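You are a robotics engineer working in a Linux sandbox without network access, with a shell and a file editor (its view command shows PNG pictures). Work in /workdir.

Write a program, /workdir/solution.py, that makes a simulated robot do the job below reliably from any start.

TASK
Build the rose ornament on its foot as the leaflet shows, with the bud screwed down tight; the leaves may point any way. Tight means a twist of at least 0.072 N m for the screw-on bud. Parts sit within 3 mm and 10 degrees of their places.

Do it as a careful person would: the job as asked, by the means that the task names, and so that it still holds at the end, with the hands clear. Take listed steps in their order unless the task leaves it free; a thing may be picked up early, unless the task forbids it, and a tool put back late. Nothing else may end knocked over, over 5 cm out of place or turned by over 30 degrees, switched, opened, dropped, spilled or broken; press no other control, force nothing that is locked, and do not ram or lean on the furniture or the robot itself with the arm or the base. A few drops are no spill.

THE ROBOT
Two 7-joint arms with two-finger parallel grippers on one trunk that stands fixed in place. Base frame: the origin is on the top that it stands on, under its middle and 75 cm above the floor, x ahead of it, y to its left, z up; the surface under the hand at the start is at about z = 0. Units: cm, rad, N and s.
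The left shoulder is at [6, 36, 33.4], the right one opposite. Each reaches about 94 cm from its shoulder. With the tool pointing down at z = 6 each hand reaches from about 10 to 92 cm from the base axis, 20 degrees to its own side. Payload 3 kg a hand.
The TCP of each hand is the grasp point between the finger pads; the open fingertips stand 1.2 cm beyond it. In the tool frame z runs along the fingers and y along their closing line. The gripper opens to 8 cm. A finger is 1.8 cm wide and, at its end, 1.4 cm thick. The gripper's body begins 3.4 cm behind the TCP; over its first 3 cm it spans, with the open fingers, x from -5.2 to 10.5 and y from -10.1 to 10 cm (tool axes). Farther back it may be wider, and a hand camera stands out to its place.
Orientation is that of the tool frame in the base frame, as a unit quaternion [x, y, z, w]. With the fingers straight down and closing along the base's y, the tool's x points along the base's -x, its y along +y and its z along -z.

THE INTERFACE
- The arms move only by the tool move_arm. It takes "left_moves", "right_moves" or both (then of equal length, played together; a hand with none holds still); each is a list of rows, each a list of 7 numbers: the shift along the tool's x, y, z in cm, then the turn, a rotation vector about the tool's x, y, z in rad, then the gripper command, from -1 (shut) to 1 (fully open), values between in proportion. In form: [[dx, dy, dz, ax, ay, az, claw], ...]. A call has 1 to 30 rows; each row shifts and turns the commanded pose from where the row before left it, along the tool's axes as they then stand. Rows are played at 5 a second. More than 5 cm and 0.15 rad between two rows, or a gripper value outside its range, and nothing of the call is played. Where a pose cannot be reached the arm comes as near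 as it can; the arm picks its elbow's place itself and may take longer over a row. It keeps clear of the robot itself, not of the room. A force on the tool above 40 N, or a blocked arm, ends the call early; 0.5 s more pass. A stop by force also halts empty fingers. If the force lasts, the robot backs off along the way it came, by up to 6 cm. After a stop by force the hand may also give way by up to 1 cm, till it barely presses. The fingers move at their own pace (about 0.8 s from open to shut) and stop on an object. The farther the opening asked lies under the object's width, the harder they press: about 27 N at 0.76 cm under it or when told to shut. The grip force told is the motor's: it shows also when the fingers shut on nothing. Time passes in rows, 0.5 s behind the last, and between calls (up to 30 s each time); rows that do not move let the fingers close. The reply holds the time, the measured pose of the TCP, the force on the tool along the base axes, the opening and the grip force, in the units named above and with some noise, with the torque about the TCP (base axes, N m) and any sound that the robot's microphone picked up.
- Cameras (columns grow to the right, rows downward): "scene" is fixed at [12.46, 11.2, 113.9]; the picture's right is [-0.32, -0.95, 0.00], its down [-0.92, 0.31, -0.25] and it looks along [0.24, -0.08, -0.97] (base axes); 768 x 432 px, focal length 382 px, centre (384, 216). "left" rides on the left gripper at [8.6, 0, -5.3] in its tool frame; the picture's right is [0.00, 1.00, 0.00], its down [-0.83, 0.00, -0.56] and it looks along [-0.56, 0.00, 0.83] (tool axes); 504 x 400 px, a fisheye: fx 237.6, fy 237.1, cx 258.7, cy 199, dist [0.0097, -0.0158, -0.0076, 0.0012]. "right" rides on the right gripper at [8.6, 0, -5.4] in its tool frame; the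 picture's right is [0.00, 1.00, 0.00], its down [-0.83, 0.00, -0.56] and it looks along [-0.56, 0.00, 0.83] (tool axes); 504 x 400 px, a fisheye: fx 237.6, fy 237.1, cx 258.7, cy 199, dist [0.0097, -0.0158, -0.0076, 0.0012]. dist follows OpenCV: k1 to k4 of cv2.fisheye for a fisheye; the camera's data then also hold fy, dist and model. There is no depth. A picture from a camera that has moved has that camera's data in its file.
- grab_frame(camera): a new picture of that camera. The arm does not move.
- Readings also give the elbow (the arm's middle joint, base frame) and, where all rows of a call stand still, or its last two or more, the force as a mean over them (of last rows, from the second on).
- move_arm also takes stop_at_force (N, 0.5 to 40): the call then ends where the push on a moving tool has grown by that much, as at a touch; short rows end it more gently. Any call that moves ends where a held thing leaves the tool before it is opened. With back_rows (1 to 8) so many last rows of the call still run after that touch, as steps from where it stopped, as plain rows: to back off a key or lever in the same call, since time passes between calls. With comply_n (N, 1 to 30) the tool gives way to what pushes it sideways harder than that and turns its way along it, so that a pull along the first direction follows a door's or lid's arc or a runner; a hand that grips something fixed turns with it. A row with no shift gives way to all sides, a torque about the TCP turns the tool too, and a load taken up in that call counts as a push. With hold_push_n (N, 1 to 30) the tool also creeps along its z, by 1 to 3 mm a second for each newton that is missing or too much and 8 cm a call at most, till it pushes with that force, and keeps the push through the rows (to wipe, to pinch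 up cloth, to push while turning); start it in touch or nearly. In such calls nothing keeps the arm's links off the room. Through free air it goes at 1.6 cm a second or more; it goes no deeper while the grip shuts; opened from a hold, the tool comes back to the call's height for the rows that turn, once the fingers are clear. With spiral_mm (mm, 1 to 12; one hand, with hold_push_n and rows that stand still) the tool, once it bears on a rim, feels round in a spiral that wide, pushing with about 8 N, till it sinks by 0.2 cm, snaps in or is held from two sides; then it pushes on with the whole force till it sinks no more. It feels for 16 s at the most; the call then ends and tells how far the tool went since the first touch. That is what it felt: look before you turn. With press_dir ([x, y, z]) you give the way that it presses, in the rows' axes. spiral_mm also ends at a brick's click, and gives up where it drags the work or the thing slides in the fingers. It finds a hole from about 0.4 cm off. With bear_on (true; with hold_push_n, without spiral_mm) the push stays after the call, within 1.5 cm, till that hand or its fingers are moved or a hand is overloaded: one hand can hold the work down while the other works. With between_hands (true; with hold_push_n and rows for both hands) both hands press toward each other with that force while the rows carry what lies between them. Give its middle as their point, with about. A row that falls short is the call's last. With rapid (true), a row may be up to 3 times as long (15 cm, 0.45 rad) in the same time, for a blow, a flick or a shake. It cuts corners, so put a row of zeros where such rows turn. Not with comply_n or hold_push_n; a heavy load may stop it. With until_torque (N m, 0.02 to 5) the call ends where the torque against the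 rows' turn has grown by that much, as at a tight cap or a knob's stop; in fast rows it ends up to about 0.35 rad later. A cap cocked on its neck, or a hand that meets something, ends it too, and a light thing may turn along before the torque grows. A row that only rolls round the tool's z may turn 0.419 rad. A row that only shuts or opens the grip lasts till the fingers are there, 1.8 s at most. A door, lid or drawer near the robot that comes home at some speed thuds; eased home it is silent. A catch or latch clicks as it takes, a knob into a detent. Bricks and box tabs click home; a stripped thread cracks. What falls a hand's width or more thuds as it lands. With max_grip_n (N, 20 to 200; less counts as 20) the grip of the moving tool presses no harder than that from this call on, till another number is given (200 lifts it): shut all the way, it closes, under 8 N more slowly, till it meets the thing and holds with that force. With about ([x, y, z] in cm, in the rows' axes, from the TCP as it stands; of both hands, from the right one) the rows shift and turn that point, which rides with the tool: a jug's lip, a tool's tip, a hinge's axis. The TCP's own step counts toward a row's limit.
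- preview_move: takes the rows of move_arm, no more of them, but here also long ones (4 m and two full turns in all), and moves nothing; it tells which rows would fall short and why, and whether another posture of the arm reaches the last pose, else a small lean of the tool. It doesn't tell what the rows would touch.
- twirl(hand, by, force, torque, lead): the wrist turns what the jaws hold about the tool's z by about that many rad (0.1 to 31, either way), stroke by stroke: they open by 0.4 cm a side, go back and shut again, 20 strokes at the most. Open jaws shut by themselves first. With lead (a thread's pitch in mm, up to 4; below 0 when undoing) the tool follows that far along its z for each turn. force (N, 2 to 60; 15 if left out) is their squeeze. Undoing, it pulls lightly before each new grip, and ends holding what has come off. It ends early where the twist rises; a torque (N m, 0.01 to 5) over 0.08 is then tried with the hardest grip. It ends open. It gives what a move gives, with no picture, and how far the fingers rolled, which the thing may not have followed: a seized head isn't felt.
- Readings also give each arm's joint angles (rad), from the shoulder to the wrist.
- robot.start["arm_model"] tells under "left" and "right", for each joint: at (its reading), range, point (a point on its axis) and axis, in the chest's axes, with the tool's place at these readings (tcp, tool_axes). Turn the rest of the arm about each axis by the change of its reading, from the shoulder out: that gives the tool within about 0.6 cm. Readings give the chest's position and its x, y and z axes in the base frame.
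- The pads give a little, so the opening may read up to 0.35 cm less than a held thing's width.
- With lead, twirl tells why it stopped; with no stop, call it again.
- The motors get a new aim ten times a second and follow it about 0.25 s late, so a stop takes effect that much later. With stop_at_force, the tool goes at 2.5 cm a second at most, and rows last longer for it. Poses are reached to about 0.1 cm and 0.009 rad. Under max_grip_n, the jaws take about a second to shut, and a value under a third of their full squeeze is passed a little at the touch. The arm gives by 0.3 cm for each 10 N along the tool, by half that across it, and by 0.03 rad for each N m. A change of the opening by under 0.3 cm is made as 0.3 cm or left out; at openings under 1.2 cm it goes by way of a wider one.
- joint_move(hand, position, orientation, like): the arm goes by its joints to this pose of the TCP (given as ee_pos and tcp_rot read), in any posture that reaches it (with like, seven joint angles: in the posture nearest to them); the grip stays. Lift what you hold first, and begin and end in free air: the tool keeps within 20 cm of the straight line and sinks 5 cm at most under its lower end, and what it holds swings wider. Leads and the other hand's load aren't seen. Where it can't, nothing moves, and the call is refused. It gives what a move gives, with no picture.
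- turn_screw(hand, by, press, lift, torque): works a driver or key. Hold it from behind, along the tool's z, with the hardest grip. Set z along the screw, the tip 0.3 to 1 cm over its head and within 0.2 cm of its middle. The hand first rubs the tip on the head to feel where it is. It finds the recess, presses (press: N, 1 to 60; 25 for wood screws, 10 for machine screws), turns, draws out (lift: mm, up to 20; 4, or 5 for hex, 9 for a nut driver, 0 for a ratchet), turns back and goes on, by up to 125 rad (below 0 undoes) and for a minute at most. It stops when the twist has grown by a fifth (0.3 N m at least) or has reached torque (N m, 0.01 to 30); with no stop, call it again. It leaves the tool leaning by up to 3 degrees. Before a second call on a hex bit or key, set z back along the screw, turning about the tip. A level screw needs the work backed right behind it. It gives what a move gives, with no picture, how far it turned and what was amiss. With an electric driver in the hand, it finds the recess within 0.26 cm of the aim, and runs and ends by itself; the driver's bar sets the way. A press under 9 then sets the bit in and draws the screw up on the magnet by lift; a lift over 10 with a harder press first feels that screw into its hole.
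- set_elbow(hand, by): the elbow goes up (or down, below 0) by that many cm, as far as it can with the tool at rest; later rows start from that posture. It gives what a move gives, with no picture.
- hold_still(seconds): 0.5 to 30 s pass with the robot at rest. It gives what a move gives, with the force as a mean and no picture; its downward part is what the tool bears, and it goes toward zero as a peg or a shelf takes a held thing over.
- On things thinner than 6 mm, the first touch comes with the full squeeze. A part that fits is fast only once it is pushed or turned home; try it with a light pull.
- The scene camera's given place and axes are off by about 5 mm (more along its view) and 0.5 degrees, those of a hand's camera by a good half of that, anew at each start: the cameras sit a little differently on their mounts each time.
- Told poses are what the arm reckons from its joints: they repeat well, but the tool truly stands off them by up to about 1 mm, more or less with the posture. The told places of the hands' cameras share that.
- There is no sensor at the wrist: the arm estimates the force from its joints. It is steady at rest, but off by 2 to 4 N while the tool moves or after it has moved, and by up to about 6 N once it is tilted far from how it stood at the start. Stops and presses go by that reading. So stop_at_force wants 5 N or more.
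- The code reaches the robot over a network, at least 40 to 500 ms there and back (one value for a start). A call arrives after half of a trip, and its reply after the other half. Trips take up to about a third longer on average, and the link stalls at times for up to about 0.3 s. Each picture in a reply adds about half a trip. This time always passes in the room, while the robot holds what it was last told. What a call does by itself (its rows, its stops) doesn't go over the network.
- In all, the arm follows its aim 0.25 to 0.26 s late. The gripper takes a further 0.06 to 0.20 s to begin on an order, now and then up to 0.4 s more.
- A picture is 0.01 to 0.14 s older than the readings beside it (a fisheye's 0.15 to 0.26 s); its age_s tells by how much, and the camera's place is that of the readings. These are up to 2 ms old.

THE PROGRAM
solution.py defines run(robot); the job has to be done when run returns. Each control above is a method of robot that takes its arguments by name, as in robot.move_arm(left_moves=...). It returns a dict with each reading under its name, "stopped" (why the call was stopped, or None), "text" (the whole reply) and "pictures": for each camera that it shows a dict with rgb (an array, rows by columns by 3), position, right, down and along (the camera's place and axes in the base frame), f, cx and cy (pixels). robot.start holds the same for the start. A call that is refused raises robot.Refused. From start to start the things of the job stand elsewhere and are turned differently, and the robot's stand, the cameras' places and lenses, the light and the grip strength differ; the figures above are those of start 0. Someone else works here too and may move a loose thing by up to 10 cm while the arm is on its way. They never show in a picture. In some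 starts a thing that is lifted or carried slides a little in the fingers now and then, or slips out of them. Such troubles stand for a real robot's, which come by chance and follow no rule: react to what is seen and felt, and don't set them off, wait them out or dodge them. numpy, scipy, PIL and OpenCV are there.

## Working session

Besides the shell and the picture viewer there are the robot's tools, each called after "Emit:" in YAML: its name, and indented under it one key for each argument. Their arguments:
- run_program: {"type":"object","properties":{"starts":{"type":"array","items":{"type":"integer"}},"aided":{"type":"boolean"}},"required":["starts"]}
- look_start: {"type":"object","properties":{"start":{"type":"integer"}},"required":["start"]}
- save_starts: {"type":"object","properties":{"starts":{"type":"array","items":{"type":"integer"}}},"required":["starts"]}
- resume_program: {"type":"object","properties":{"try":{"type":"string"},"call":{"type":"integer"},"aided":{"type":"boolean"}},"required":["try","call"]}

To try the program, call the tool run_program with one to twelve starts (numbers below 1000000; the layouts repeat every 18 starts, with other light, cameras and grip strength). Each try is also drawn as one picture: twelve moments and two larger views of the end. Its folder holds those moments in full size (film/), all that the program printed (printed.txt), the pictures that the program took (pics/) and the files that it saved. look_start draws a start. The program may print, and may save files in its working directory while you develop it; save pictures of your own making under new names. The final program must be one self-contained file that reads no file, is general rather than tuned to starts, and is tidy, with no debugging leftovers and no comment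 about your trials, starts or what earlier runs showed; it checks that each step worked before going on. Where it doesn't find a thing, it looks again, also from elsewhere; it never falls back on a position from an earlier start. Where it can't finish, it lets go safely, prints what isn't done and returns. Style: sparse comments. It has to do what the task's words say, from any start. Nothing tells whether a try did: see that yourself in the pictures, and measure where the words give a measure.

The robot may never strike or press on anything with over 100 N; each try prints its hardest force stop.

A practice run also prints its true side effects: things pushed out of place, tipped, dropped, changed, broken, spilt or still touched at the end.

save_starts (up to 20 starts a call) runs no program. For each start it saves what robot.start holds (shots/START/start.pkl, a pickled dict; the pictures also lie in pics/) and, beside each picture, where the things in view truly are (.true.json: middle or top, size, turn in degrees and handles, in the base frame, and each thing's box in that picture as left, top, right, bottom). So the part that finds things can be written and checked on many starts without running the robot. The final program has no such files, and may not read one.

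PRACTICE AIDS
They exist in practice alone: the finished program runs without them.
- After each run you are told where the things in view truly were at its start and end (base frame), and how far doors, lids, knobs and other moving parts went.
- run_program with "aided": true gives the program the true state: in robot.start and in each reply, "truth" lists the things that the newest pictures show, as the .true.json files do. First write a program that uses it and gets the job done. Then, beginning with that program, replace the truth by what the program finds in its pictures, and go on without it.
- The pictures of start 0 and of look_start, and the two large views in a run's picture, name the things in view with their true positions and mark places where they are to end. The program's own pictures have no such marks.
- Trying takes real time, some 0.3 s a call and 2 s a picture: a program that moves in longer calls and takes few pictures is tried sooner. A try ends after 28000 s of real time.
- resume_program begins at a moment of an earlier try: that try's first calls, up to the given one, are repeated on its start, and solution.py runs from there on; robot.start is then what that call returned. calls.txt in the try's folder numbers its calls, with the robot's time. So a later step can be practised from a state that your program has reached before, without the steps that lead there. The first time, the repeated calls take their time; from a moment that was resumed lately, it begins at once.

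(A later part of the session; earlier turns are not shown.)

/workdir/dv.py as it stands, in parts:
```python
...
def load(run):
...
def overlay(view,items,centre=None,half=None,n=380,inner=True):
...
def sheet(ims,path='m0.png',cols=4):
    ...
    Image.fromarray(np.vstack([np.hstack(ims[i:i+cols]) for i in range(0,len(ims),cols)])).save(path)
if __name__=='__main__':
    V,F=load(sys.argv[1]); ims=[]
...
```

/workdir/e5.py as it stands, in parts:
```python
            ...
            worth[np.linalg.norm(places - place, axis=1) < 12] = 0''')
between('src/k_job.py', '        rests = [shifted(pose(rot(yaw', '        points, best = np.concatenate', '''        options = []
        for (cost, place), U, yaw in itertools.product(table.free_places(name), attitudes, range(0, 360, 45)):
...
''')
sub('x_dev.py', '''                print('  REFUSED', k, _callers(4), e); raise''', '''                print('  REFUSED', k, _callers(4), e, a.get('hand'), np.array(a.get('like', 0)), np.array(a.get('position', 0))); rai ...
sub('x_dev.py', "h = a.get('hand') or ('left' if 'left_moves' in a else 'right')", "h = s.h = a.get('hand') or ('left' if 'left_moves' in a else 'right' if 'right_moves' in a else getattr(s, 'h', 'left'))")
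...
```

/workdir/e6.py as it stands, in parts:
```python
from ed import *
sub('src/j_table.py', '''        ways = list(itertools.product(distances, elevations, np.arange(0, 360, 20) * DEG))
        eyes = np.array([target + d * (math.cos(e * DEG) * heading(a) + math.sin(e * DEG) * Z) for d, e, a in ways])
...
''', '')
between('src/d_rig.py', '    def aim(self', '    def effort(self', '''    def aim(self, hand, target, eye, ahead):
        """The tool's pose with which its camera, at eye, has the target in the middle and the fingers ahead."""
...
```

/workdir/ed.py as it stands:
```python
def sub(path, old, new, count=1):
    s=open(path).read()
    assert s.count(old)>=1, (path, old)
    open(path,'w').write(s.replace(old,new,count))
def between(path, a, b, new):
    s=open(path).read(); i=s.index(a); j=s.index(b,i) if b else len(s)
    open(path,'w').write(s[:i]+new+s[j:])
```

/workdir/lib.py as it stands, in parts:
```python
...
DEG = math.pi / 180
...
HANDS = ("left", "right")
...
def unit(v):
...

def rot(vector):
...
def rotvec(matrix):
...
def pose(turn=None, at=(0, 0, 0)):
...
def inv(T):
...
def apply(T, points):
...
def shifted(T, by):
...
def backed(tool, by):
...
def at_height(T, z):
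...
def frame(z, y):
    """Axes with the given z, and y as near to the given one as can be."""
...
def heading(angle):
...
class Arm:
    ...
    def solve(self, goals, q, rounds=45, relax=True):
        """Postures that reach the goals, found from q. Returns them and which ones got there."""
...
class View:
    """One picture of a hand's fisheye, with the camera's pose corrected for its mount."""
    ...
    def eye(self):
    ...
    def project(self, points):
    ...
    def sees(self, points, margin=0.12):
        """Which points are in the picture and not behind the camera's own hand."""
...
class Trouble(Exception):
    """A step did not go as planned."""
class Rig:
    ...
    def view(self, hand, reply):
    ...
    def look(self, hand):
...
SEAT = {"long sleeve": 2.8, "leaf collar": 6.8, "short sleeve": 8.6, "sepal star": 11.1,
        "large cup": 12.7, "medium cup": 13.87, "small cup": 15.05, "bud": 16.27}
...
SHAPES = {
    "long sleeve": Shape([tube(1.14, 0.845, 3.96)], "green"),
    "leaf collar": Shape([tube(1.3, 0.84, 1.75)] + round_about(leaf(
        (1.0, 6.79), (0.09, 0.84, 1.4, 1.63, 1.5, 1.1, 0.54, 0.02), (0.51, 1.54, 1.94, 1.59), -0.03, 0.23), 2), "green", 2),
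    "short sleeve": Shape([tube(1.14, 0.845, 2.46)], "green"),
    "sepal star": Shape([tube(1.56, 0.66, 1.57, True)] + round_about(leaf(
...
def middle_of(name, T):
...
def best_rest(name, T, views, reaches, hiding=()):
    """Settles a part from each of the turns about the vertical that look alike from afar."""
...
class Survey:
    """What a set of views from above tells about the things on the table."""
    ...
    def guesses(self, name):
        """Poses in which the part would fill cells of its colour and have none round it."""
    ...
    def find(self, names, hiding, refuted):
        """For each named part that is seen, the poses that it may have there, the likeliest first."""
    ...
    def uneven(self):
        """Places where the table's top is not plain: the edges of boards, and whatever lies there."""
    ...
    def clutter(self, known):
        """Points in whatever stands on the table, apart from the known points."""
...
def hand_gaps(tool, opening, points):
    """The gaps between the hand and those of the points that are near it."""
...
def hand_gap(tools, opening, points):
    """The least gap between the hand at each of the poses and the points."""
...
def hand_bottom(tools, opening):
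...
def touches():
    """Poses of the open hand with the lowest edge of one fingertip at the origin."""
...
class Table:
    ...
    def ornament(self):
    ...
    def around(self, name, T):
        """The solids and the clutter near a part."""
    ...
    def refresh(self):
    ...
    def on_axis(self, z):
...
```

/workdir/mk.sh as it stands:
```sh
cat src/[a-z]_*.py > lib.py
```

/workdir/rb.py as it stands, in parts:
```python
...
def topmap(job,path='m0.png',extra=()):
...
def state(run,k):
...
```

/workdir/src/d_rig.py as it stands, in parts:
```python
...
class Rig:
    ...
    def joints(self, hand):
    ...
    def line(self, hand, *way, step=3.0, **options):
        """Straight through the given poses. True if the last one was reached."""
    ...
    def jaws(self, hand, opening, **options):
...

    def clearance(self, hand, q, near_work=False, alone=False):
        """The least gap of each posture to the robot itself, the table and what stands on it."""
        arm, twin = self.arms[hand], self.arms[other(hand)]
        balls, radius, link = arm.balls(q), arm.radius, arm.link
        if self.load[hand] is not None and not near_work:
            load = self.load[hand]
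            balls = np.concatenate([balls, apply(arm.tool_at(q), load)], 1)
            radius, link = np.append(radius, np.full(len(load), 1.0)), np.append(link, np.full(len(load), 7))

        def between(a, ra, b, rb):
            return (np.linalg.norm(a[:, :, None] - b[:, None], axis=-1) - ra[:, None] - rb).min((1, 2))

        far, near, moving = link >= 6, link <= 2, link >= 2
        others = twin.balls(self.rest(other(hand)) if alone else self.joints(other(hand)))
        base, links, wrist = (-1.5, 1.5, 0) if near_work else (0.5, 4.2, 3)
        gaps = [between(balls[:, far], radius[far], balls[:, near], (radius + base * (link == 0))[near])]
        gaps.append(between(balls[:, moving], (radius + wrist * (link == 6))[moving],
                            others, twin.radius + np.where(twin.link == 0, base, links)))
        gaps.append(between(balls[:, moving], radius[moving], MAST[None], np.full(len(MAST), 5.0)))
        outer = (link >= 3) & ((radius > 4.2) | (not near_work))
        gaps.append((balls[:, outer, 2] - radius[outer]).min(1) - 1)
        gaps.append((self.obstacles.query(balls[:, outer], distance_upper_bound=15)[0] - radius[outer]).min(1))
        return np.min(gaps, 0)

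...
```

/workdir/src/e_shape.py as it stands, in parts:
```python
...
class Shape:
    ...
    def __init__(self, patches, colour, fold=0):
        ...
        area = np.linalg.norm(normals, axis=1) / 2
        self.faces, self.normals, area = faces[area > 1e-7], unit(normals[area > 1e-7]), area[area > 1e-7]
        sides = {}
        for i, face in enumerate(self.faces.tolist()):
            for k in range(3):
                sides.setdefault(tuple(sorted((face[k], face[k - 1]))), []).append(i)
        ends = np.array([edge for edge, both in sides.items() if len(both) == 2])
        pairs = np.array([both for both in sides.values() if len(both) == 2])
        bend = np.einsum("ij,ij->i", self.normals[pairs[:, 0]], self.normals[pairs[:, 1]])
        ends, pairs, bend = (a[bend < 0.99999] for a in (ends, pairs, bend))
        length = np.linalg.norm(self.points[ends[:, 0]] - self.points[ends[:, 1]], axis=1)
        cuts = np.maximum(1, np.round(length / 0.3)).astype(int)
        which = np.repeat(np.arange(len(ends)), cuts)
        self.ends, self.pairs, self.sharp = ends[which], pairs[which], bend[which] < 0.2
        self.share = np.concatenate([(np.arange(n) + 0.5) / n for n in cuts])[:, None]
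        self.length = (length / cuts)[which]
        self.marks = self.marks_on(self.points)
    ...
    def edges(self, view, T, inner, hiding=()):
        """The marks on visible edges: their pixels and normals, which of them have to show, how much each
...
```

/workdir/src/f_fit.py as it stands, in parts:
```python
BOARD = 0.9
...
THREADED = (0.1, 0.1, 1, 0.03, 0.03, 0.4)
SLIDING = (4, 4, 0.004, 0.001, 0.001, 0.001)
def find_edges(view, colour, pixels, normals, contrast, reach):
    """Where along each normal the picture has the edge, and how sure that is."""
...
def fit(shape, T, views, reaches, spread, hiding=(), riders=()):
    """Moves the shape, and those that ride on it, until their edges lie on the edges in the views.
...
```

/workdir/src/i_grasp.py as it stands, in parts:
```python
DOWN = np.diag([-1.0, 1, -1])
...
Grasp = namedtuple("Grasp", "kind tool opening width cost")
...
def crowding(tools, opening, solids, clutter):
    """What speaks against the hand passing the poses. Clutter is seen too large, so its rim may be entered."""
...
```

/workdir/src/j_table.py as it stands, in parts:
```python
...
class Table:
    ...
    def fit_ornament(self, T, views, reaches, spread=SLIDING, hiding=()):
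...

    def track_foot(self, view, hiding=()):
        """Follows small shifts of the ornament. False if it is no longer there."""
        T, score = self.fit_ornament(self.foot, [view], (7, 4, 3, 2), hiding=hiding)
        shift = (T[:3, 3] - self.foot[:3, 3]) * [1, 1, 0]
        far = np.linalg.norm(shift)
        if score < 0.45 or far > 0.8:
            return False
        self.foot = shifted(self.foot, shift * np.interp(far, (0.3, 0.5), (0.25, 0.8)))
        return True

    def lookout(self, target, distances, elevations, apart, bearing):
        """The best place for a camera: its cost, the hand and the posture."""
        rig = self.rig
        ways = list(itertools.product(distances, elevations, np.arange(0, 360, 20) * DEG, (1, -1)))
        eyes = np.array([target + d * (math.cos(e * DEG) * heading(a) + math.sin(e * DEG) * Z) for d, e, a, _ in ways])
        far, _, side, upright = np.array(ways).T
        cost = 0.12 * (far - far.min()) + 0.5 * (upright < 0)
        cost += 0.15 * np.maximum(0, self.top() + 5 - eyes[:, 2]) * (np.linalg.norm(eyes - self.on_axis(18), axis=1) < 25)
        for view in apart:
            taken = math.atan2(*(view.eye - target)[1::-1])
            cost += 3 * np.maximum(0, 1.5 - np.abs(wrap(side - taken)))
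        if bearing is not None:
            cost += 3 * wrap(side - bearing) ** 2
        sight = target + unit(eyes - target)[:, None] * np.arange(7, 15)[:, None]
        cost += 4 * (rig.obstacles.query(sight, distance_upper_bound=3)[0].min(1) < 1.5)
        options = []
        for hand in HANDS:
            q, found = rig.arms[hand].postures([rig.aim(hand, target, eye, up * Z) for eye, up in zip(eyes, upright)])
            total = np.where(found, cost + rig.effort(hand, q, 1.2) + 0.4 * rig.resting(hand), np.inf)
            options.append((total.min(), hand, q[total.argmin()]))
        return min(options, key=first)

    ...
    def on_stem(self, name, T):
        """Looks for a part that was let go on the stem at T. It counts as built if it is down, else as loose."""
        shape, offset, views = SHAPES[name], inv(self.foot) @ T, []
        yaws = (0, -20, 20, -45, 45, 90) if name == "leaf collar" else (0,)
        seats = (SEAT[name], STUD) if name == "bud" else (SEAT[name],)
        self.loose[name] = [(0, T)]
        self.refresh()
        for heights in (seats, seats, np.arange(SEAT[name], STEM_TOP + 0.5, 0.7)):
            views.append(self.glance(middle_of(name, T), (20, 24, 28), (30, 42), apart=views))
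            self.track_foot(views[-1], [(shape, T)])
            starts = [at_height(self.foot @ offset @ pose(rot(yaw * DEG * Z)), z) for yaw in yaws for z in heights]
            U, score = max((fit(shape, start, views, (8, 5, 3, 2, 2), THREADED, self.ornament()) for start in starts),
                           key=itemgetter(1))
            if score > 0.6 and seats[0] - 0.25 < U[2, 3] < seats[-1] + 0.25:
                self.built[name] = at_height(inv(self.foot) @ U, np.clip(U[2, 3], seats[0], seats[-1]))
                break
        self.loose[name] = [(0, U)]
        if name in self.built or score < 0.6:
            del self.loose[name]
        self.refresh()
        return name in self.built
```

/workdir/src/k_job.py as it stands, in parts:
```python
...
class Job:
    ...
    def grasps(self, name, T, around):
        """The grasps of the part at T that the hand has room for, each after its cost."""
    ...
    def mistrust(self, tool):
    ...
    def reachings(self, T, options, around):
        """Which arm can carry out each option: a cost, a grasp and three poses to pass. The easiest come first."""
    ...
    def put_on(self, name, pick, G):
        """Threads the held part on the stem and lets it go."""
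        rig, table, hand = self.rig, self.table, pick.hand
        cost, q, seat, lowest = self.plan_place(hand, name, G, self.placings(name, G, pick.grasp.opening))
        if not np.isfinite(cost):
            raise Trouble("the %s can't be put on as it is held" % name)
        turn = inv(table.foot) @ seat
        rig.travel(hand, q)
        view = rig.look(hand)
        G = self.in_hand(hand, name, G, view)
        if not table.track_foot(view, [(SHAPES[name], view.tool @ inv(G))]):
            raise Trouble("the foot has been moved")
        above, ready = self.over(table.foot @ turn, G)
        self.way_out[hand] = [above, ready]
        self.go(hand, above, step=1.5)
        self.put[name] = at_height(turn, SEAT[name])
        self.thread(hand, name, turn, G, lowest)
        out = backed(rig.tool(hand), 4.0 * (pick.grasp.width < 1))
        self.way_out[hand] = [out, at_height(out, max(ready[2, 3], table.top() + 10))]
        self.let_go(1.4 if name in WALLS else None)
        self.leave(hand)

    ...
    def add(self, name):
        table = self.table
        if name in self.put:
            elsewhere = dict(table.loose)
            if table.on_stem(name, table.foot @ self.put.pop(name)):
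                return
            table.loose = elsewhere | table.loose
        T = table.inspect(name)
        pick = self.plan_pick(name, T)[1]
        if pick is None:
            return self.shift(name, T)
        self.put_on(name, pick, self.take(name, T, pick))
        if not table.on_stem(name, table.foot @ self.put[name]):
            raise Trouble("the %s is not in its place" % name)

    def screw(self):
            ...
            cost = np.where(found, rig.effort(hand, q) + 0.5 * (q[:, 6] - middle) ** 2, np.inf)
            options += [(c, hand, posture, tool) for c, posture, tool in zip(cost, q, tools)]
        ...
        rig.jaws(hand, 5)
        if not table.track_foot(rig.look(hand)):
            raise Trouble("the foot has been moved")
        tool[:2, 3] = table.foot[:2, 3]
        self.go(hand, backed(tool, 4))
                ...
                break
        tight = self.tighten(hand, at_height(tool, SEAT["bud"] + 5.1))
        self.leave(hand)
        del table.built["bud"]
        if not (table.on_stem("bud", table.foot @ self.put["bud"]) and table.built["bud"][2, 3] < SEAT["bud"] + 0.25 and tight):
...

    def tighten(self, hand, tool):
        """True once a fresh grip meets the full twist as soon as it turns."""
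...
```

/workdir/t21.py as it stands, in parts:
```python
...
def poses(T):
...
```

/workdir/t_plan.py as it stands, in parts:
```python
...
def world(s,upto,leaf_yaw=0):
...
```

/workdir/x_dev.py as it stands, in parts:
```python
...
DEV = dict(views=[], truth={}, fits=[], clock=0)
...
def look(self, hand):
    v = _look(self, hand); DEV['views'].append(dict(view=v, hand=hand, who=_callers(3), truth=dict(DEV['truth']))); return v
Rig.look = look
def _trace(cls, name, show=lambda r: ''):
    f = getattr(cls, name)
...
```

```bash
cd /workdir && python3 - <<'E'
from ed import *
sub('src/k_job.py','self.put.pop(name)','self.put[name]')
sub('src/k_job.py','''                break
        tight = self.tighten(hand, at_height(tool, SEAT["bud"] + 5.1))
''','''                break
        self.way_out[hand] = [backed(rig.tool(hand), 8)]
        rig.jaws(hand, 4.8)
        rig.roll(hand, q[6])
        tool = pose(frame(-Z, rig.tool(hand)[:3, 1]), table.on_axis(SEAT["bud"] + 5.1))
        self.way_out[hand] = [backed(tool, 8)]
        tight = self.tighten(hand, tool)
''')
sub('src/d_rig.py','''    def clearance(self''','''    def roll(self, hand, angle):
        """Rolls the tool about its z until the wrist's last joint reads the angle."""
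        arm = self.arms[hand]
        by = (angle - self.joints(hand)[6]) * (arm.axis[6] @ arm.tool[:3, 2])
        self.line(hand, *(self.tool(hand) @ pose(rot(share * by * Z)) for share in (0.33, 0.67, 1)))

    def clearance(self''')
E
./mk.sh; python3 - <<'E'
from rb import *
j=state('026_start57',5); a=j.rig.arms['right']; print(a.axis[6]@a.tool[:3,2])
V,F=load('026_start61')
import time
for i in (27,37):
    who,name,T,ids,sc=F[i]; t0=time.time()
    s,U=best_rest(name,T,[V[k]['view'] for k in ids],(10,6,3,2,2)); print(sc,s,middle_of(name,U),U[:3,2],V[ids[-1]]['truth'][name]['centre'],time.time()-t0)
j=state('026_start61',2); t=j.table
for ids in ([41],[41,42],[41,42,43]):
  for z in (8.6,9.6,12):
    U,s=fit(SHAPES['short sleeve'],at_height(t.foot,z),[V[k]['view'] for k in ids],(8,5,3,2,2),THREADED,t.ornament()); print(ids,z,'%.2f'%s,U[:3,3])
for ids in ([33],[33,34],[33,34,35]):
    U,s=fit(SHAPES['short sleeve'],at_height(t.foot,8.6),[V[k]['view'] for k in ids],(8,5,3,2,2),THREADED,t.ornament()); print('absent',ids,'%.2f'%s,U[:3,3])
E
```

```text
0.9999999999979998
0.8248712308230137 0.766676903351071 [ 39.73 -28.12   1.27] [-0.99 -0.11  0.11] [39.7, -28.2, 1.1] 0.26233363151550293
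0.9203615986943916 0.9308992998753851 [ 39.66 -28.2    1.14] [-1.   -0.07 -0.  ] [39.7, -28.2, 1.1] 0.2556145191192627
[41] 8.6 0.18 [29.1  -0.29  8.49]
[41] 9.6 0.10 [29.1  -0.3   9.51]
[41] 12 0.00 [29.09 -0.31 11.97]
[41, 42] 8.6 0.33 [29.08 -0.29  8.43]
[41, 42] 9.6 0.18 [29.09 -0.3   9.51]
[41, 42] 12 0.01 [29.09 -0.31 11.97]
[41, 42, 43] 8.6 0.44 [29.09 -0.31  8.49]
[41, 42, 43] 9.6 0.26 [29.09 -0.31  9.45]
[41, 42, 43] 12 0.01 [29.09 -0.31 11.98]
absent [33] 0.25 [29.1 -0.3  8.6]
absent [33, 34] 0.13 [29.09 -0.3   8.34]
absent [33, 34, 35] 0.16 [29.09 -0.31  8.32]
```

```bash
cd /workdir && cat > t24.py <<'E'
from dv import *
for run in sys.argv[1:]:
    V,F=load(run); out={'left':[],'right':[]}
    for who,name,T,ids,sc in F:
        if 'track_foot' in who and sc>0.6 and ids[0]>=0:
            d=V[ids[0]]; v=d['view']; c=np.array(d['truth']['foot']['centre'],float)
            e=(T[:3,3]-c)*[1,1,0]; a=unit((c-v.eye)*[1,1,0]); up=np.sign(v.T[2,1])
            out[d['hand']].append('%+.2f/%+.2f%s'%(e@a,e@np.cross(Z,a),'u' if up>0 else 'd'))
    print(run)
    for h in out: print(' ',h,(inv(next(d['view'].told for d in V if d['hand']==h))@next(d['view'].T for d in V[12:] if d['hand']==h))[:3,3],' '.join(out[h][:14]))
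E
python3 t24.py 026_start56 026_start57 026_start61 025_start54 2>&1 | tail -12; ls runs | tail -14
```

```text
  right [-4.12 -4.28  0.79] -0.04/-0.14u +0.02/-0.05u -0.07/-0.08u -0.07/-0.04u -0.03/-0.05u -0.13/+0.01u -0.03/-0.00u +0.07/-0.01u -0.03/-0.07u -0.00/-0.13u +0.02/-0.07u -0.04/-0.05u
026_start61
  left [ 33.16 -17.25  24.47] +0.19/+0.16d -0.19/-0.25u -0.25/-0.28u -0.35/-0.25u +0.12/-0.01d -0.26/-0.26u -0.29/-0.08u -0.21/+0.01u -0.04/-0.26u -0.24/-0.24u
  right [-3.98 -4.18  1.12] +0.16/+0.00u +0.10/+0.04u +0.19/-0.01u +0.12/-0.04u +0.23/-0.01u +0.11/+0.04u +0.22/-0.02u +0.09/+0.11u +0.04/-0.03u
Traceback (most recent call last):
  File "/workdir/t24.py", line 3, in <module>
    V,F=load(run); out={'left':[],'right':[]}
        ~~~~^^^^^
  File "/workdir/dv.py", line 6, in load
    run=sorted(glob.glob('runs/*%s'%run))[-1]
        ~~~~~~~~~~~~~~~~~~~~~~~~~~~~~~~~~^^^^
IndexError: list index out of range
021_start36
022_start36
023_start54
023_start57
024_start54
024_start57
025_start57
026_start55
026_start56
026_start57
026_start58
026_start59
026_start61
027_start0
```

```bash
cd /workdir && cat > t25.py <<'E'
from dv import *
def matches(body,U,view,reach,before):
    index, pixels, normals, due, contrast, weight = body.edges(view, U, reach <= 3, before)
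    if len(index)<4: return None
    offset, sure = find_edges(view, body.colour, pixels, normals, contrast, reach)
    points = apply(U, body.marks[index])
    d = np.stack([np.einsum("ij,ij->i", view.project(points + 0.01 * e) - pixels, normals) / 0.01 for e in (X, Y, Z)], 1)
    return points,d,offset,weight*sure
def calib(ds,foot,sr=0.008,st=0.001,ss=0.05):
    n=len(ds); C={h:np.eye(4) for h in HANDS}; moved=np.zeros(14+2*n)
    base=[d['view'].T.copy() for d in ds]
    K=np.diag(16/np.square([2,2]+([st]*3+[sr]*3)*2+[ss]*2*n))
    for reach in (6,4,3,2,2):
        rows=[]
        for k,(d_,T0) in enumerate(zip(ds,base)):
            v=d_['view']; v.T=v.tool@C[d_['hand']]@inv(v.tool)@T0
            for nm in ('foot','stem'):
                m=matches(SHAPES[nm],foot,v,reach,[(SHAPES['stem' if nm=='foot' else 'foot'],foot)])
                if m is None: continue
                p,d,e,w=m; R=v.tool[:3,:3]
                cam=-np.concatenate([d@R,np.cross(p-v.tool[:3,3],d)@R],1)
                rows.append((np.concatenate([d[:,:2],np.kron(np.eye(2)[HANDS.index(d_['hand'])],cam),np.kron(np.eye(n)[k],d@v.T[:3,:2])],1),e,w))
        J,e,w=(np.concatenate(c) for c in zip(*rows)); by=np.zeros(len(moved))
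        for scale in (0.6,0.3,0.2):
            W=J.T*(w/(1+((e-J@by)/max(0.5,scale*reach))**2)); by=np.linalg.solve(W@J+K,W@e-K@moved)
        moved[:14]+=by[:14]; foot=shifted(foot,[*by[:2],0])
        for i,h in enumerate(HANDS): C[h]=pose(rot(moved[5+6*i:8+6*i]),moved[2+6*i:5+6*i])
    for d_,T0 in zip(ds,base): d_['view'].T=T0
    return C,foot,moved
def errs(V,F,C):
    out={h:[] for h in HANDS}
    for who,name,T,ids,sc in F:
        if 'track_foot' in who and sc>0.6 and ids[0]>=0:
            d=V[ids[0]]; v=d['view']; c=np.array(d['truth']['foot']['centre'],float); T0=v.T
            v.T=v.tool@C[d['hand']]@inv(v.tool)@T0
            U,s=fit(SHAPES['foot'],T,[v],(5,3,2,2),SLIDING,(),[(SHAPES['stem'],np.eye(4))] if ids[0]<0 else []); v.T=T0
            e=(U[:3,3]-c)*[1,1,0]; a=unit((c-v.eye)*[1,1,0])
            if np.linalg.norm(e)<1: out[d['hand']].append([e@a,e@np.cross(Z,a)])
    return ' '.join('%s mean %s rms %.2f'%(h,np.mean(o,0),np.sqrt(np.mean(np.square(o))*2)) for h,o in out.items() if o)
if __name__=='__main__':
  for run in sys.argv[1:]:
    V,F=load(run); foot=F[2][2]; print(run,[d['hand'][0] for d in V[8:11]],'foot err',foot[:2,3]-V[10]['truth']['foot']['centre'][:2])
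    print('   none ',errs(V,F,{h:np.eye(4) for h in HANDS}))
    for label,ds,kw in (('11 rot',V[:11],{}),('11 rot+t',V[:11],dict(st=0.08)),('8 rot',V[:8],{})):
        C,f,m=calib(ds,foot,**kw); print('  ',label,errs(V,F,C),'foot',f[:2,3]-V[10]['truth']['foot']['centre'][:2],m[5:8]/DEG,m[11:14]/DEG)
E
python3 t25.py 026_start56 026_start57 026_start61 024_start54 022_start36
```

```text
026_start56 ['r', 'r', 'r'] foot err [-0.02  0.02]
   none  left mean [ 0.17 -0.12] rms 0.29 right mean [ 0.1  -0.05] rms 0.13
   11 rot left mean [ 0.12 -0.05] rms 0.22 right mean [0.07 0.  ] rms 0.10 foot [-0.04  0.01] [-0.18  0.15  0.19] [-0.12  0.05  0.18]
   11 rot+t left mean [ 0.11 -0.05] rms 0.21 right mean [0.06 0.  ] rms 0.09 foot [-0.05  0.01] [-0.17  0.15  0.18] [-0.12 -0.    0.18]
   8 rot left mean [ 0.13 -0.08] rms 0.24 right mean [0.15 0.01] rms 0.18 foot [ 0.01 -0.03] [-0.11  0.12  0.14] [-0.12 -0.15  0.11]
026_start57 ['r', 'r', 'r'] foot err [ 0.07 -0.05]
   none  left mean [-0.15  0.02] rms 0.26 right mean [ 0.01 -0.08] rms 0.13
   11 rot left mean [-0.15 -0.04] rms 0.27 right mean [0.03 0.01] rms 0.10 foot [ 0.01 -0.06] [ 0.16  0.   -0.03] [-0.2  -0.02  0.12]
   11 rot+t left mean [-0.15 -0.04] rms 0.27 right mean [0.03 0.01] rms 0.11 foot [ 0.   -0.07] [ 0.16  0.01 -0.03] [-0.13 -0.02  0.13]
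   8 rot left mean [-0.16 -0.07] rms 0.28 right mean [ 0.06 -0.06] rms 0.13 foot [-0.03 -0.14] [ 0.22  0.05 -0.02] [-0.05 -0.08  0.06]
026_start61 ['r', 'r', 'r'] foot err [-0.1  0. ]
   none  left mean [-0.14 -0.2 ] rms 0.36 right mean [0.14 0.04] rms 0.16
   11 rot left mean [-0.12 -0.19] rms 0.33 right mean [0.05 0.  ] rms 0.09 foot [-0.09  0.01] [-0.05 -0.05 -0.06] [ 0.11  0.17 -0.05]
   11 rot+t left mean [-0.12 -0.19] rms 0.33 right mean [0.04 0.  ] rms 0.09 foot [-0.1  0. ] [-0.05 -0.04 -0.05] [ 0.14  0.11 -0.05]
   8 rot left mean [-0.11 -0.2 ] rms 0.33 right mean [ 0.11 -0.02] rms 0.13 foot [-0.06  0.01] [-0.04 -0.08 -0.09] [ 0.15  0.03 -0.1 ]
024_start54 ['r', 'r', 'r'] foot err [-0.14  0.06]
   none  left mean [-0.02 -0.17] rms 0.28 right mean [0.21 0.01] rms 0.24
   11 rot left mean [ 0.02 -0.16] rms 0.26 right mean [ 0.09 -0.01] rms 0.15 foot [-0.15  0.06] [-0.02 -0.12 -0.01] [-0.03  0.26 -0.07]
   11 rot+t left mean [ 0.01 -0.16] rms 0.26 right mean [ 0.09 -0.01] rms 0.15 foot [-0.17  0.05] [-0.01 -0.1   0.01] [ 0.07  0.19 -0.09]
   8 rot left mean [ 0.03 -0.18] rms 0.27 right mean [ 0.19 -0.05] rms 0.22 foot [-0.11  0.03] [ 0.04 -0.13 -0.04] [ 0.11  0.07 -0.15]Traceback (most recent call last):
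  File "/workdir/t25.py", line 42, in <module>
    V,F=load(run); foot=F[2][2]; print(run,[d['hand'][0] for d in V[8:11]],'foot err',foot[:2,3]-V[10]['truth']['foot']['centre'][:2])
        ~~~~^^^^^
  File "/workdir/dv.py", line 7, in load
    V,F=pickle.load(open(run+'/dev.pkl','rb'))
                    ~~~~^^^^^^^^^^^^^^^^^^^^^
FileNotFoundError: [Errno 2] No such file or directory: 'runs/022_start36/dev.pkl'
```

```bash
cd /workdir && cat > t26.py <<'E'
from dv import *
for run in sys.argv[1:]:
    V,F=load(run); print(run)
    for hand in HANDS:
      out=[]
      for who,name,T,ids,sc in F:
        if 'track_foot' in who and sc>0.6 and ids[0]>=0 and V[ids[0]]['hand']==hand:
            d=V[ids[0]]; v=d['view']; c=np.array(d['truth']['foot']['centre'],float)
            e=(T[:3,3]-c); a=(v.eye-c)
            out.append('az%.0f%s:%+.2f,%+.2f'%(math.degrees(math.atan2(a[1],a[0])),'u' if v.T[2,1]>0 else 'd',*e[:2]))
      v=[d['view'] for d in V if d['hand']==hand][-1]
      print(' ',hand,(inv(v.told)@v.T)[:3,3],' '.join(out[:9]))
    cams=[inv(d['view'].tool)@d['view'].told for d in V if d['hand']=='left']
    print('  told-vs-tool spread',np.std([c[:3,3] for c in cams],0),np.std([rotvec(cams[0][:3,:3].T@c[:3,:3])/DEG for c in cams],0))
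E
python3 t26.py 026_start56 026_start57 026_start61 024_start54
```

```text
026_start56
  left [ 0.19  0.18 -0.09] az-40d:-0.01,-0.10 az20u:-0.14,+0.10 az-17u:-0.11,+0.11 az-20u:-0.03,+0.14 az-21u:+0.01,+0.10 az-20u:-0.04,+0.11 az-44d:-0.02,-0.04 az-0u:-0.10,+0.15 az59u:-0.17,+0.07
  right [-0.06  0.33 -0.52] az54u:-0.17,-0.05 az61u:-0.12,-0.14 az75d:-0.01,-0.01 az0u:-0.17,+0.03 az23u:-0.17,+0.04 az1u:-0.16,+0.05 az166u:+0.10,-0.00 az-60u:-0.07,+0.16
  told-vs-tool spread [0.04 0.05 0.02] [0.05 0.07 0.05]
026_start57
  left [ 0.1  -0.27 -0.21] az-3d:+0.27,-0.02 az127u:+0.07,-0.14 az59u:+0.18,+0.16 az-123u:+0.04,-0.24 az59u:+0.20,+0.18 az-0u:+0.25,-0.01 az-0u:+0.28,+0.01
  right [-0.12  0.11 -0.38] az-102u:+0.13,-0.07 az-39u:+0.01,+0.05 az-59u:+0.11,-0.02 az10u:+0.07,+0.05 az-19u:+0.05,+0.03 az-2u:+0.13,-0.01 az0u:+0.03,+0.00 az39u:-0.06,-0.04 az40u:-0.02,+0.07
  told-vs-tool spread [0.04 0.04 0.02] [0.05 0.05 0.05]
026_start61
  left [-0.1  -0.06  0.07] az-85d:-0.17,+0.17 az1u:+0.19,+0.25 az61u:-0.13,+0.35 az41u:+0.10,+0.42 az-31d:-0.10,+0.07 az-19u:+0.33,+0.16 az81u:-0.04,+0.30 az180u:-0.21,+0.01 az-2u:+0.05,+0.25
  right [-0.09  0.08 -0.15] az-180u:+0.16,+0.00 az-48u:-0.10,+0.05 az-19u:-0.18,+0.08 az34u:-0.12,-0.03 az21u:-0.22,-0.07 az-19u:-0.12,-0.00 az0u:-0.22,+0.02 az-80u:-0.12,+0.08 az-120u:+0.05,+0.02
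  told-vs-tool spread [0.04 0.04 0.02] [0.05 0.05 0.05]
024_start54
  left [0.03 0.21 0.5 ] az-65d:-0.25,+0.24 az-19u:+0.02,+0.17 az-165u:-0.16,+0.02 az-19u:+0.16,+0.16 az94u:-0.12,+0.26 az-39u:+0.17,+0.11 az-45u:+0.11,+0.24 az-39u:+0.14,+0.12 az4u:-0.03,+0.23
  right [ 0.21  0.12 -0.01] az-153u:+0.04,+0.05 az20u:-0.32,-0.01 az124u:+0.02,-0.04 az-41u:-0.17,+0.18 az-63u:-0.19,+0.07
  told-vs-tool spread [0.04 0.05 0.02] [0.06 0.07 0.06]
```

```bash
cd /workdir && python3 - <<'E'
from ed import *
between('src/j_table.py','    def track_foot(','    def lookout(','''    def foot_shift(self, view, hiding=()):
        """How far the view shows the ornament off its place, or None if it is not about there."""
        T, score = self.fit_ornament(self.foot, [view], (7, 4, 3, 2), hiding=hiding)
        shift = (T[:3, 3] - self.foot[:3, 3]) * [1, 1, 0]
        return shift if score > 0.45 and np.linalg.norm(shift) < 0.8 else None

    def track_foot(self, view, hiding=()):
        shift = self.foot_shift(view, hiding)
        if shift is None:
            raise Trouble("the foot has been moved")
        self.foot = shifted(self.foot, shift * np.interp(np.linalg.norm(shift), (0.35, 0.55), (0.3, 0.8)))

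''')
sub('src/j_table.py','''            self.track_foot(views[-1], [(shape, T)])
''','''            if (shift := self.foot_shift(views[-1], [(shape, T)])) is not None:
                views[-1].T = shifted(views[-1].T, -shift)
''')
sub('src/k_job.py','''        if not table.track_foot(view, [(SHAPES[name], view.tool @ inv(G))]):
            raise Trouble("the foot has been moved")
''','''        table.track_foot(view, [(SHAPES[name], view.tool @ inv(G))])
''')
sub('src/k_job.py','''        if not table.track_foot(rig.look(hand)):
            raise Trouble("the foot has been moved")
''','''        table.track_foot(rig.look(hand))
''')
E
./mk.sh; python3 - <<'E'
from rb import *
V,F=load('026_start61')
j=state('026_start61',2); t=j.table
for k in (41,42,43,33,34,35):
    v=V[k]['view']; s=t.foot_shift(v); v.T=shifted(v.T,-s)
for ids in ([41],[42],[43],[41,42],[41,42,43]):
  for z in (8.6,9.6):
    U,s=fit(SHAPES['short sleeve'],at_height(t.foot,z),[V[k]['view'] for k in ids],(8,5,3,2,2),THREADED,t.ornament()); print(ids,z,'%.2f'%s,U[:3,3])
for ids in ([33],[34],[35],[33,34],[33,34,35]):
    U,s=fit(SHAPES['short sleeve'],at_height(t.foot,8.6),[V[k]['view'] for k in ids],(8,5,3,2,2),THREADED,t.ornament()); print('absent',ids,'%.2f'%s,U[:3,3])
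print({n:T[:3,3] for n,T in t.built.items()})
E
```

```text
[41] 8.6 0.79 [29.09 -0.31  8.73]
[41] 9.6 0.44 [29.09 -0.3   9.71]
[42] 8.6 0.60 [29.08 -0.3   8.5 ]
[42] 9.6 0.31 [29.09 -0.3   9.63]
[43] 8.6 0.71 [29.1  -0.3   8.68]
[43] 9.6 0.39 [29.1  -0.3   9.63]
[41, 42] 8.6 0.72 [29.08 -0.3   8.69]
[41, 42] 9.6 0.42 [29.09 -0.3   9.62]
[41, 42, 43] 8.6 0.76 [29.08 -0.3   8.69]
[41, 42, 43] 9.6 0.43 [29.09 -0.3   9.63]
absent [33] 0.28 [29.1  -0.3   8.38]
absent [34] 0.18 [29.09 -0.31  8.46]
absent [35] 0.24 [29.09 -0.31  8.52]
absent [33, 34] 0.22 [29.09 -0.31  8.46]
absent [33, 34, 35] 0.21 [29.09 -0.31  8.42]
{'long sleeve': array([0.  , 0.03, 2.8 ]), 'leaf collar': array([-0.02,  0.03,  6.8 ])}
```

```bash
cd /workdir && python3 - <<'E'
import resource,time
from dv import *
def rss(s): print(s,resource.getrusage(resource.RUSAGE_SELF).ru_maxrss//1024,'MB %.1fs'%time.process_time())
rss('import')
V,F=pickle.load(open('runs/026_start61/dev.pkl','rb')); V=V[:8]; 
for d in V:
    v=View.__new__(View); v.__dict__.update(d['view']); v.smooth=cv2.GaussianBlur(v.rgb.astype(np.float32),(0,0),0.6); v._masks={}; d['view']=v
rss('load')
s=Survey([d['view'] for d in V]); rss('survey')
s.guesses('foot'); rss('guess')
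f=s.find(list(SEAT),[],[]); rss('find')
s.clutter(SHAPES['foot'].cloud+[29,0,0]); rss('clutter')
s.uneven(); rss('uneven')
E
free -m; nproc
```

```text
import 91 MB 0.6s
load 168 MB 0.7s
survey 309 MB 1.8s
guess 309 MB 1.8s
find 309 MB 14.3s
clutter 309 MB 14.8s
uneven 309 MB 14.8s
               total        used        free      shared  buff/cache   available
Mem:            3984         362        3203          13         643        3622
Swap:              0           0           0
2
```

```bash
cd /workdir && python3 - <<'E'
from ed import *
sub('x_dev.py',"truth=dict(DEV['truth']))); return v","truth=dict(DEV['truth'])))\n    for d in DEV['views'][:-16]: d['view'].smooth = d['view']._masks = None\n    return v")
E
cat > t27.py <<'E'
from t21 import *
s=int(sys.argv[1]); name=sys.argv[2]
job,T=world(s,'long sleeve'); t=job.table; t.clutter=ref
t.loose={n:[(0,P)] for n,P in poses(T).items()}
for n in SEAT:
    if n==name: break
    del t.loose[n]
t.refresh(); T=t.loose[name][0][1]; self=job
print(T[:3,3],{n:w[0][1][:2,3] for n,w in t.loose.items()})
solids, clutter = around = self.table.around(name, T)
cloud, middle = apply(T, SHAPES[name].cloud), middle_of(name, T) * [1, 1, 0]
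central = np.linalg.norm(cloud[:, :2] - middle[:2], axis=1) < 1.7
top, others = middle + cloud[central, 2].max() * Z, cKDTree(np.concatenate(around)[:, :2])
for far, turn in itertools.product((4.5, 9), range(0, 360, 20)):
    by = far * heading(turn * DEG)
    rooms = others.query((cloud + np.linspace(0, 1, 8)[:, None, None] * by)[..., :2])[0].min(1)
    if rooms.min() > min(0.8, rooms[0] - 0.1): print(far,turn,rooms,min((cost for cost, _ in self.grasps(name, shifted(T, by), around)), default=6))
res=[]
for k,touch in enumerate(touches()):
    tool=shifted(touch,top)
    res.append((hand_gap(tool,8,solids).item(),np.maximum(0, 0.5 - hand_gaps(tool, 8, clutter)).sum(),hand_bottom(tool,8),k//72,k%72//36,k%36*10,tool[:3,2]))
res=[r for r in res if r[0]>0 and r[1]<60]
for r in sorted(res,key=lambda r:r[1])[:15]: print('%.2f %.1f %.1f'%r[:3],*r[3:])
topmap(job,extra=[T[:3,3]])
E
python3 t27.py 1 'short sleeve'
```

```text
[ 18.9 -43.3   0.9] {'short sleeve': array([ 18.9, -43.3]), 'sepal star': array([21.1, 13.6]), 'large cup': array([30.9, 34. ]), 'medium cup': array([ 35.5, -36.1]), 'small cup': array([33.4, 12.5]), 'bud': array([ 30.34, -15.78])}
4.5 0 [0.57 0.64 0.58 0.57 0.63 0.58 0.73 1.07] 6
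4.5 20 [0.57 0.85 1.02 1.24 1.47 1.67 1.93 2.3 ] 6
4.5 40 [0.57 1.02 1.4  1.83 2.22 2.65 3.05 3.47] 6
4.5 60 [0.57 1.14 1.71 2.24 2.8  3.37 3.91 4.1 ] 3.671153163909912
4.5 80 [0.57 1.21 1.84 2.48 2.75 2.65 2.59 2.57] 2.490990734100342
4.5 100 [0.57 1.21 1.84 2.24 1.93 1.59 1.33 1.02] 6
4.5 200 [0.57 0.5  0.68 0.92 0.77 0.83 1.08 0.95] 6
9 0 [0.57 0.58 0.63 0.73 1.53 1.59 1.59 1.57] 2.5542190790176393
9 20 [0.57 1.02 1.47 1.93 2.73 3.76 4.21 3.8 ] 2.1183229446411134
9 40 [0.57 1.4  2.22 3.05 3.94 4.98 5.74 4.56] 1.3641046047210694
9 60 [0.57 1.71 2.8  3.91 4.3  4.78 5.35 5.98] 0.5210460007190705
9 80 [0.57 1.84 2.75 2.59 2.54 2.63 2.82 3.12] 0.7185661554336548
0.53 10.0 2.1 2 0 290 [-0.77 -0.28 -0.57]
0.01 38.2 2.1 2 0 280 [-0.81 -0.14 -0.57]
0.20 43.5 2.1 2 1 130 [-0.63 -0.53 -0.57]
0.73 53.8 2.1 2 1 120 [-0.71 -0.41 -0.57]Traceback (most recent call last):
  File "/workdir/t27.py", line 24, in <module>
    topmap(job,extra=[T[:3,3]])
    ~~~~~~^^^^^^^^^^^^^^^^^^^^^
  File "/workdir/rb.py", line 30, in topmap
    for p in t.uneven: cv2.circle(im,px(p),2,(220,220,160),-1)
             ^^^^^^^^
TypeError: 'NoneType' object is not iterable
```

View /workdir/m0.png

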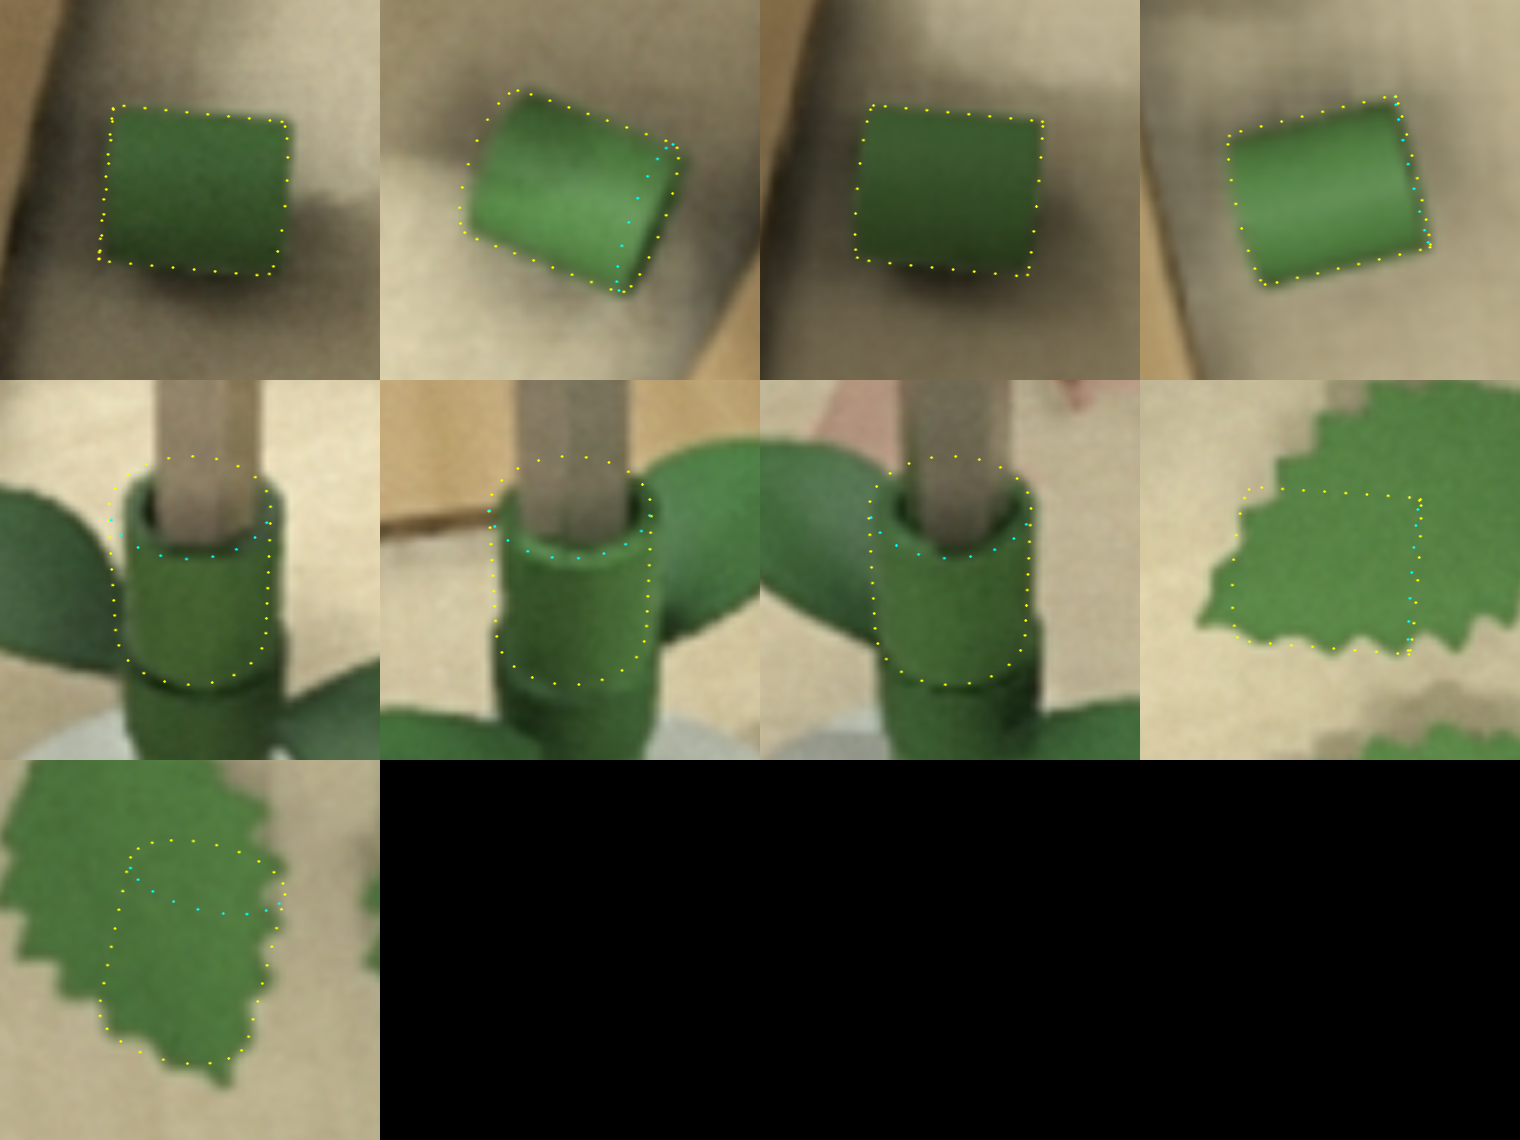

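```bash
cd /workdir && python3 - <<'E'
from dv import *
V,F=load('026_start55')
p=np.array([20,-44,2.])
c=[(np.linalg.norm(d['view'].eye-p),i) for i,d in enumerate(V) if d['view'].sees(p[None])[0]]
c.sort(); print(c[:8])
ims=[];used=[]
for _,i in c:
    if all(np.linalg.norm(V[i]['view'].eye-e)>14 for e in used): used.append(V[i]['view'].eye); ims.append(overlay(V[i]['view'],[],p,20,n=420))
    if len(ims)==3: break
print(used); sheet(ims)
E
```

```text
[(np.float64(24.193996482770395), 49), (np.float64(24.47297139153774), 28), (np.float64(24.75164450191561), 60), (np.float64(24.771892970413102), 80), (np.float64(24.78417304573614), 92), (np.float64(24.799132202322763), 69), (np.float64(24.814107677791203), 39), (np.float64(24.847557586071733), 48)]
[array([ 25.85, -27.22,  18.41]), array([ 37.75, -43.7 ,  39.96]), array([ 26.41, -54.68,  44.01])]
```

View /workdir/m0.png

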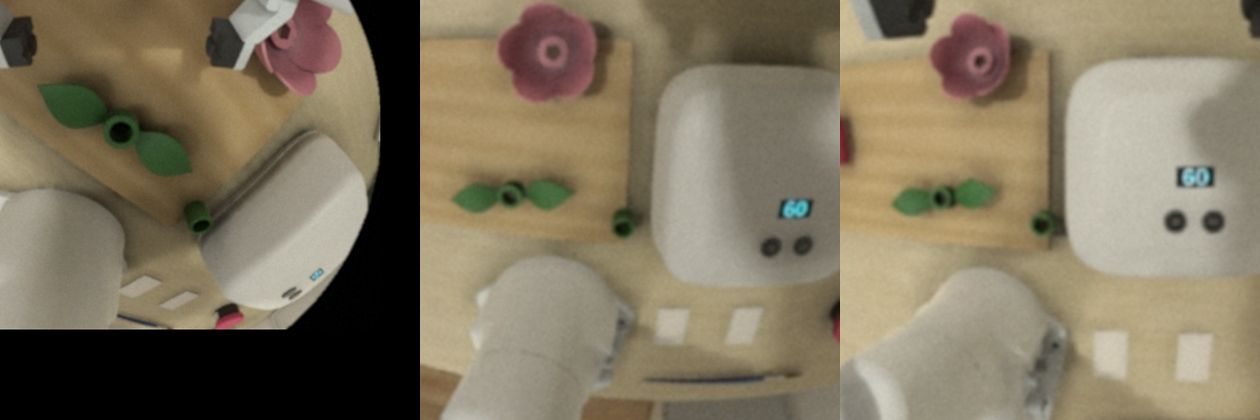

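```bash
cd /workdir && python3 - <<'E'
from ed import *
between('src/k_job.py','        around, options = (np.concatenate([solids, cloud[~central]]), clutter), []','        if not picks:\n            raise Trouble("there is no way to get at','''        around, options = (np.concatenate([solids, cloud[~central]]), clutter), []
        tools = [(crowding(tool[None], 8, *around) + self.mistrust(tool), tool) for tool in shifted(touches(), top)
                 if hand_bottom(tool, 8) > BOARD + 0.4]
        for (cost, by), (room, tool) in itertools.product(sorted(shifts, key=first)[:5], sorted(tools, key=first)[:150]):
            way = np.array([shifted(tool, 2 * Z), tool, shifted(tool, by / 2), shifted(tool, by)])
            if np.isfinite(room) and np.isfinite(cost := cost + room + crowding(way, 8, *around)):
                options.append((cost, Grasp(by, inv(T) @ tool, 8, 8, 0), way[[0, 1, 3]]))
        picks = self.reachings(T, options, around)
''')
between('src/i_grasp.py','def touches():','ROUND =','''def touches():
    """Poses of the open hand with the lowest edge of one fingertip at the origin."""
    leans = [(-X, 20), (-X, 35), (-X, 48), (-X, 55), (-X, 62), (Y, 20), (Y, 45), (Y, -25)]
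    poses = []
    for (axis, lean), side, turn in itertools.product(leans, (1, -1), range(0, 360, 5)):
        turned = rot(turn * DEG * Z) @ DOWN @ rot(lean * DEG * axis * [-side, 1, 1])
        edge = np.array([0, 4.73 * side, 1.2]) - [0.9, 0.73, 0] * np.sign(turned[2].round(6))
        poses.append(pose(turned, -turned @ edge))
    return np.array(poses)


''')
E
./mk.sh; python3 t21.py 1 10 15 17 2>&1 | cut -c1-400
```

```text
1 lamp [24.9, -56.4, 5.0]: | leaf collar 4.0(2) | short sleeve NONE drag right by [4.5  7.79 0.  ] z [-0.62 -0.62 -0.47] y [-0.33 -0.33  0.88] lift [ 8.34  3.38 10.1 ] 7s
10 lamp None: sepal star unseen | bud NONE drag left by [4.5  7.79 0.  ] z [-0.58 -0.41 -0.71] y [-0.57  0.82  0.  ] lift [6.84 5.85 8.5 ] 15s
15 lamp None: | short sleeve NONE drag left by [4.23 1.54 0.  ] z [-0.5  -0.29 -0.82] y [ 0.71  0.41 -0.57] lift [ 7.18  5.43 10.1 ] 15s | bud 4.9(5)
17 lamp None: | bud NONE drag left by [4.5  7.79 0.  ] z [-0.4  -0.14 -0.91] y [ 0.34 -0.94  0.  ] lift [7.13 5.49 8.5 ] 21s
```

```bash
cd /workdir && cat lib.py x_dev.py > solution.py
```

```text
(no output)
```

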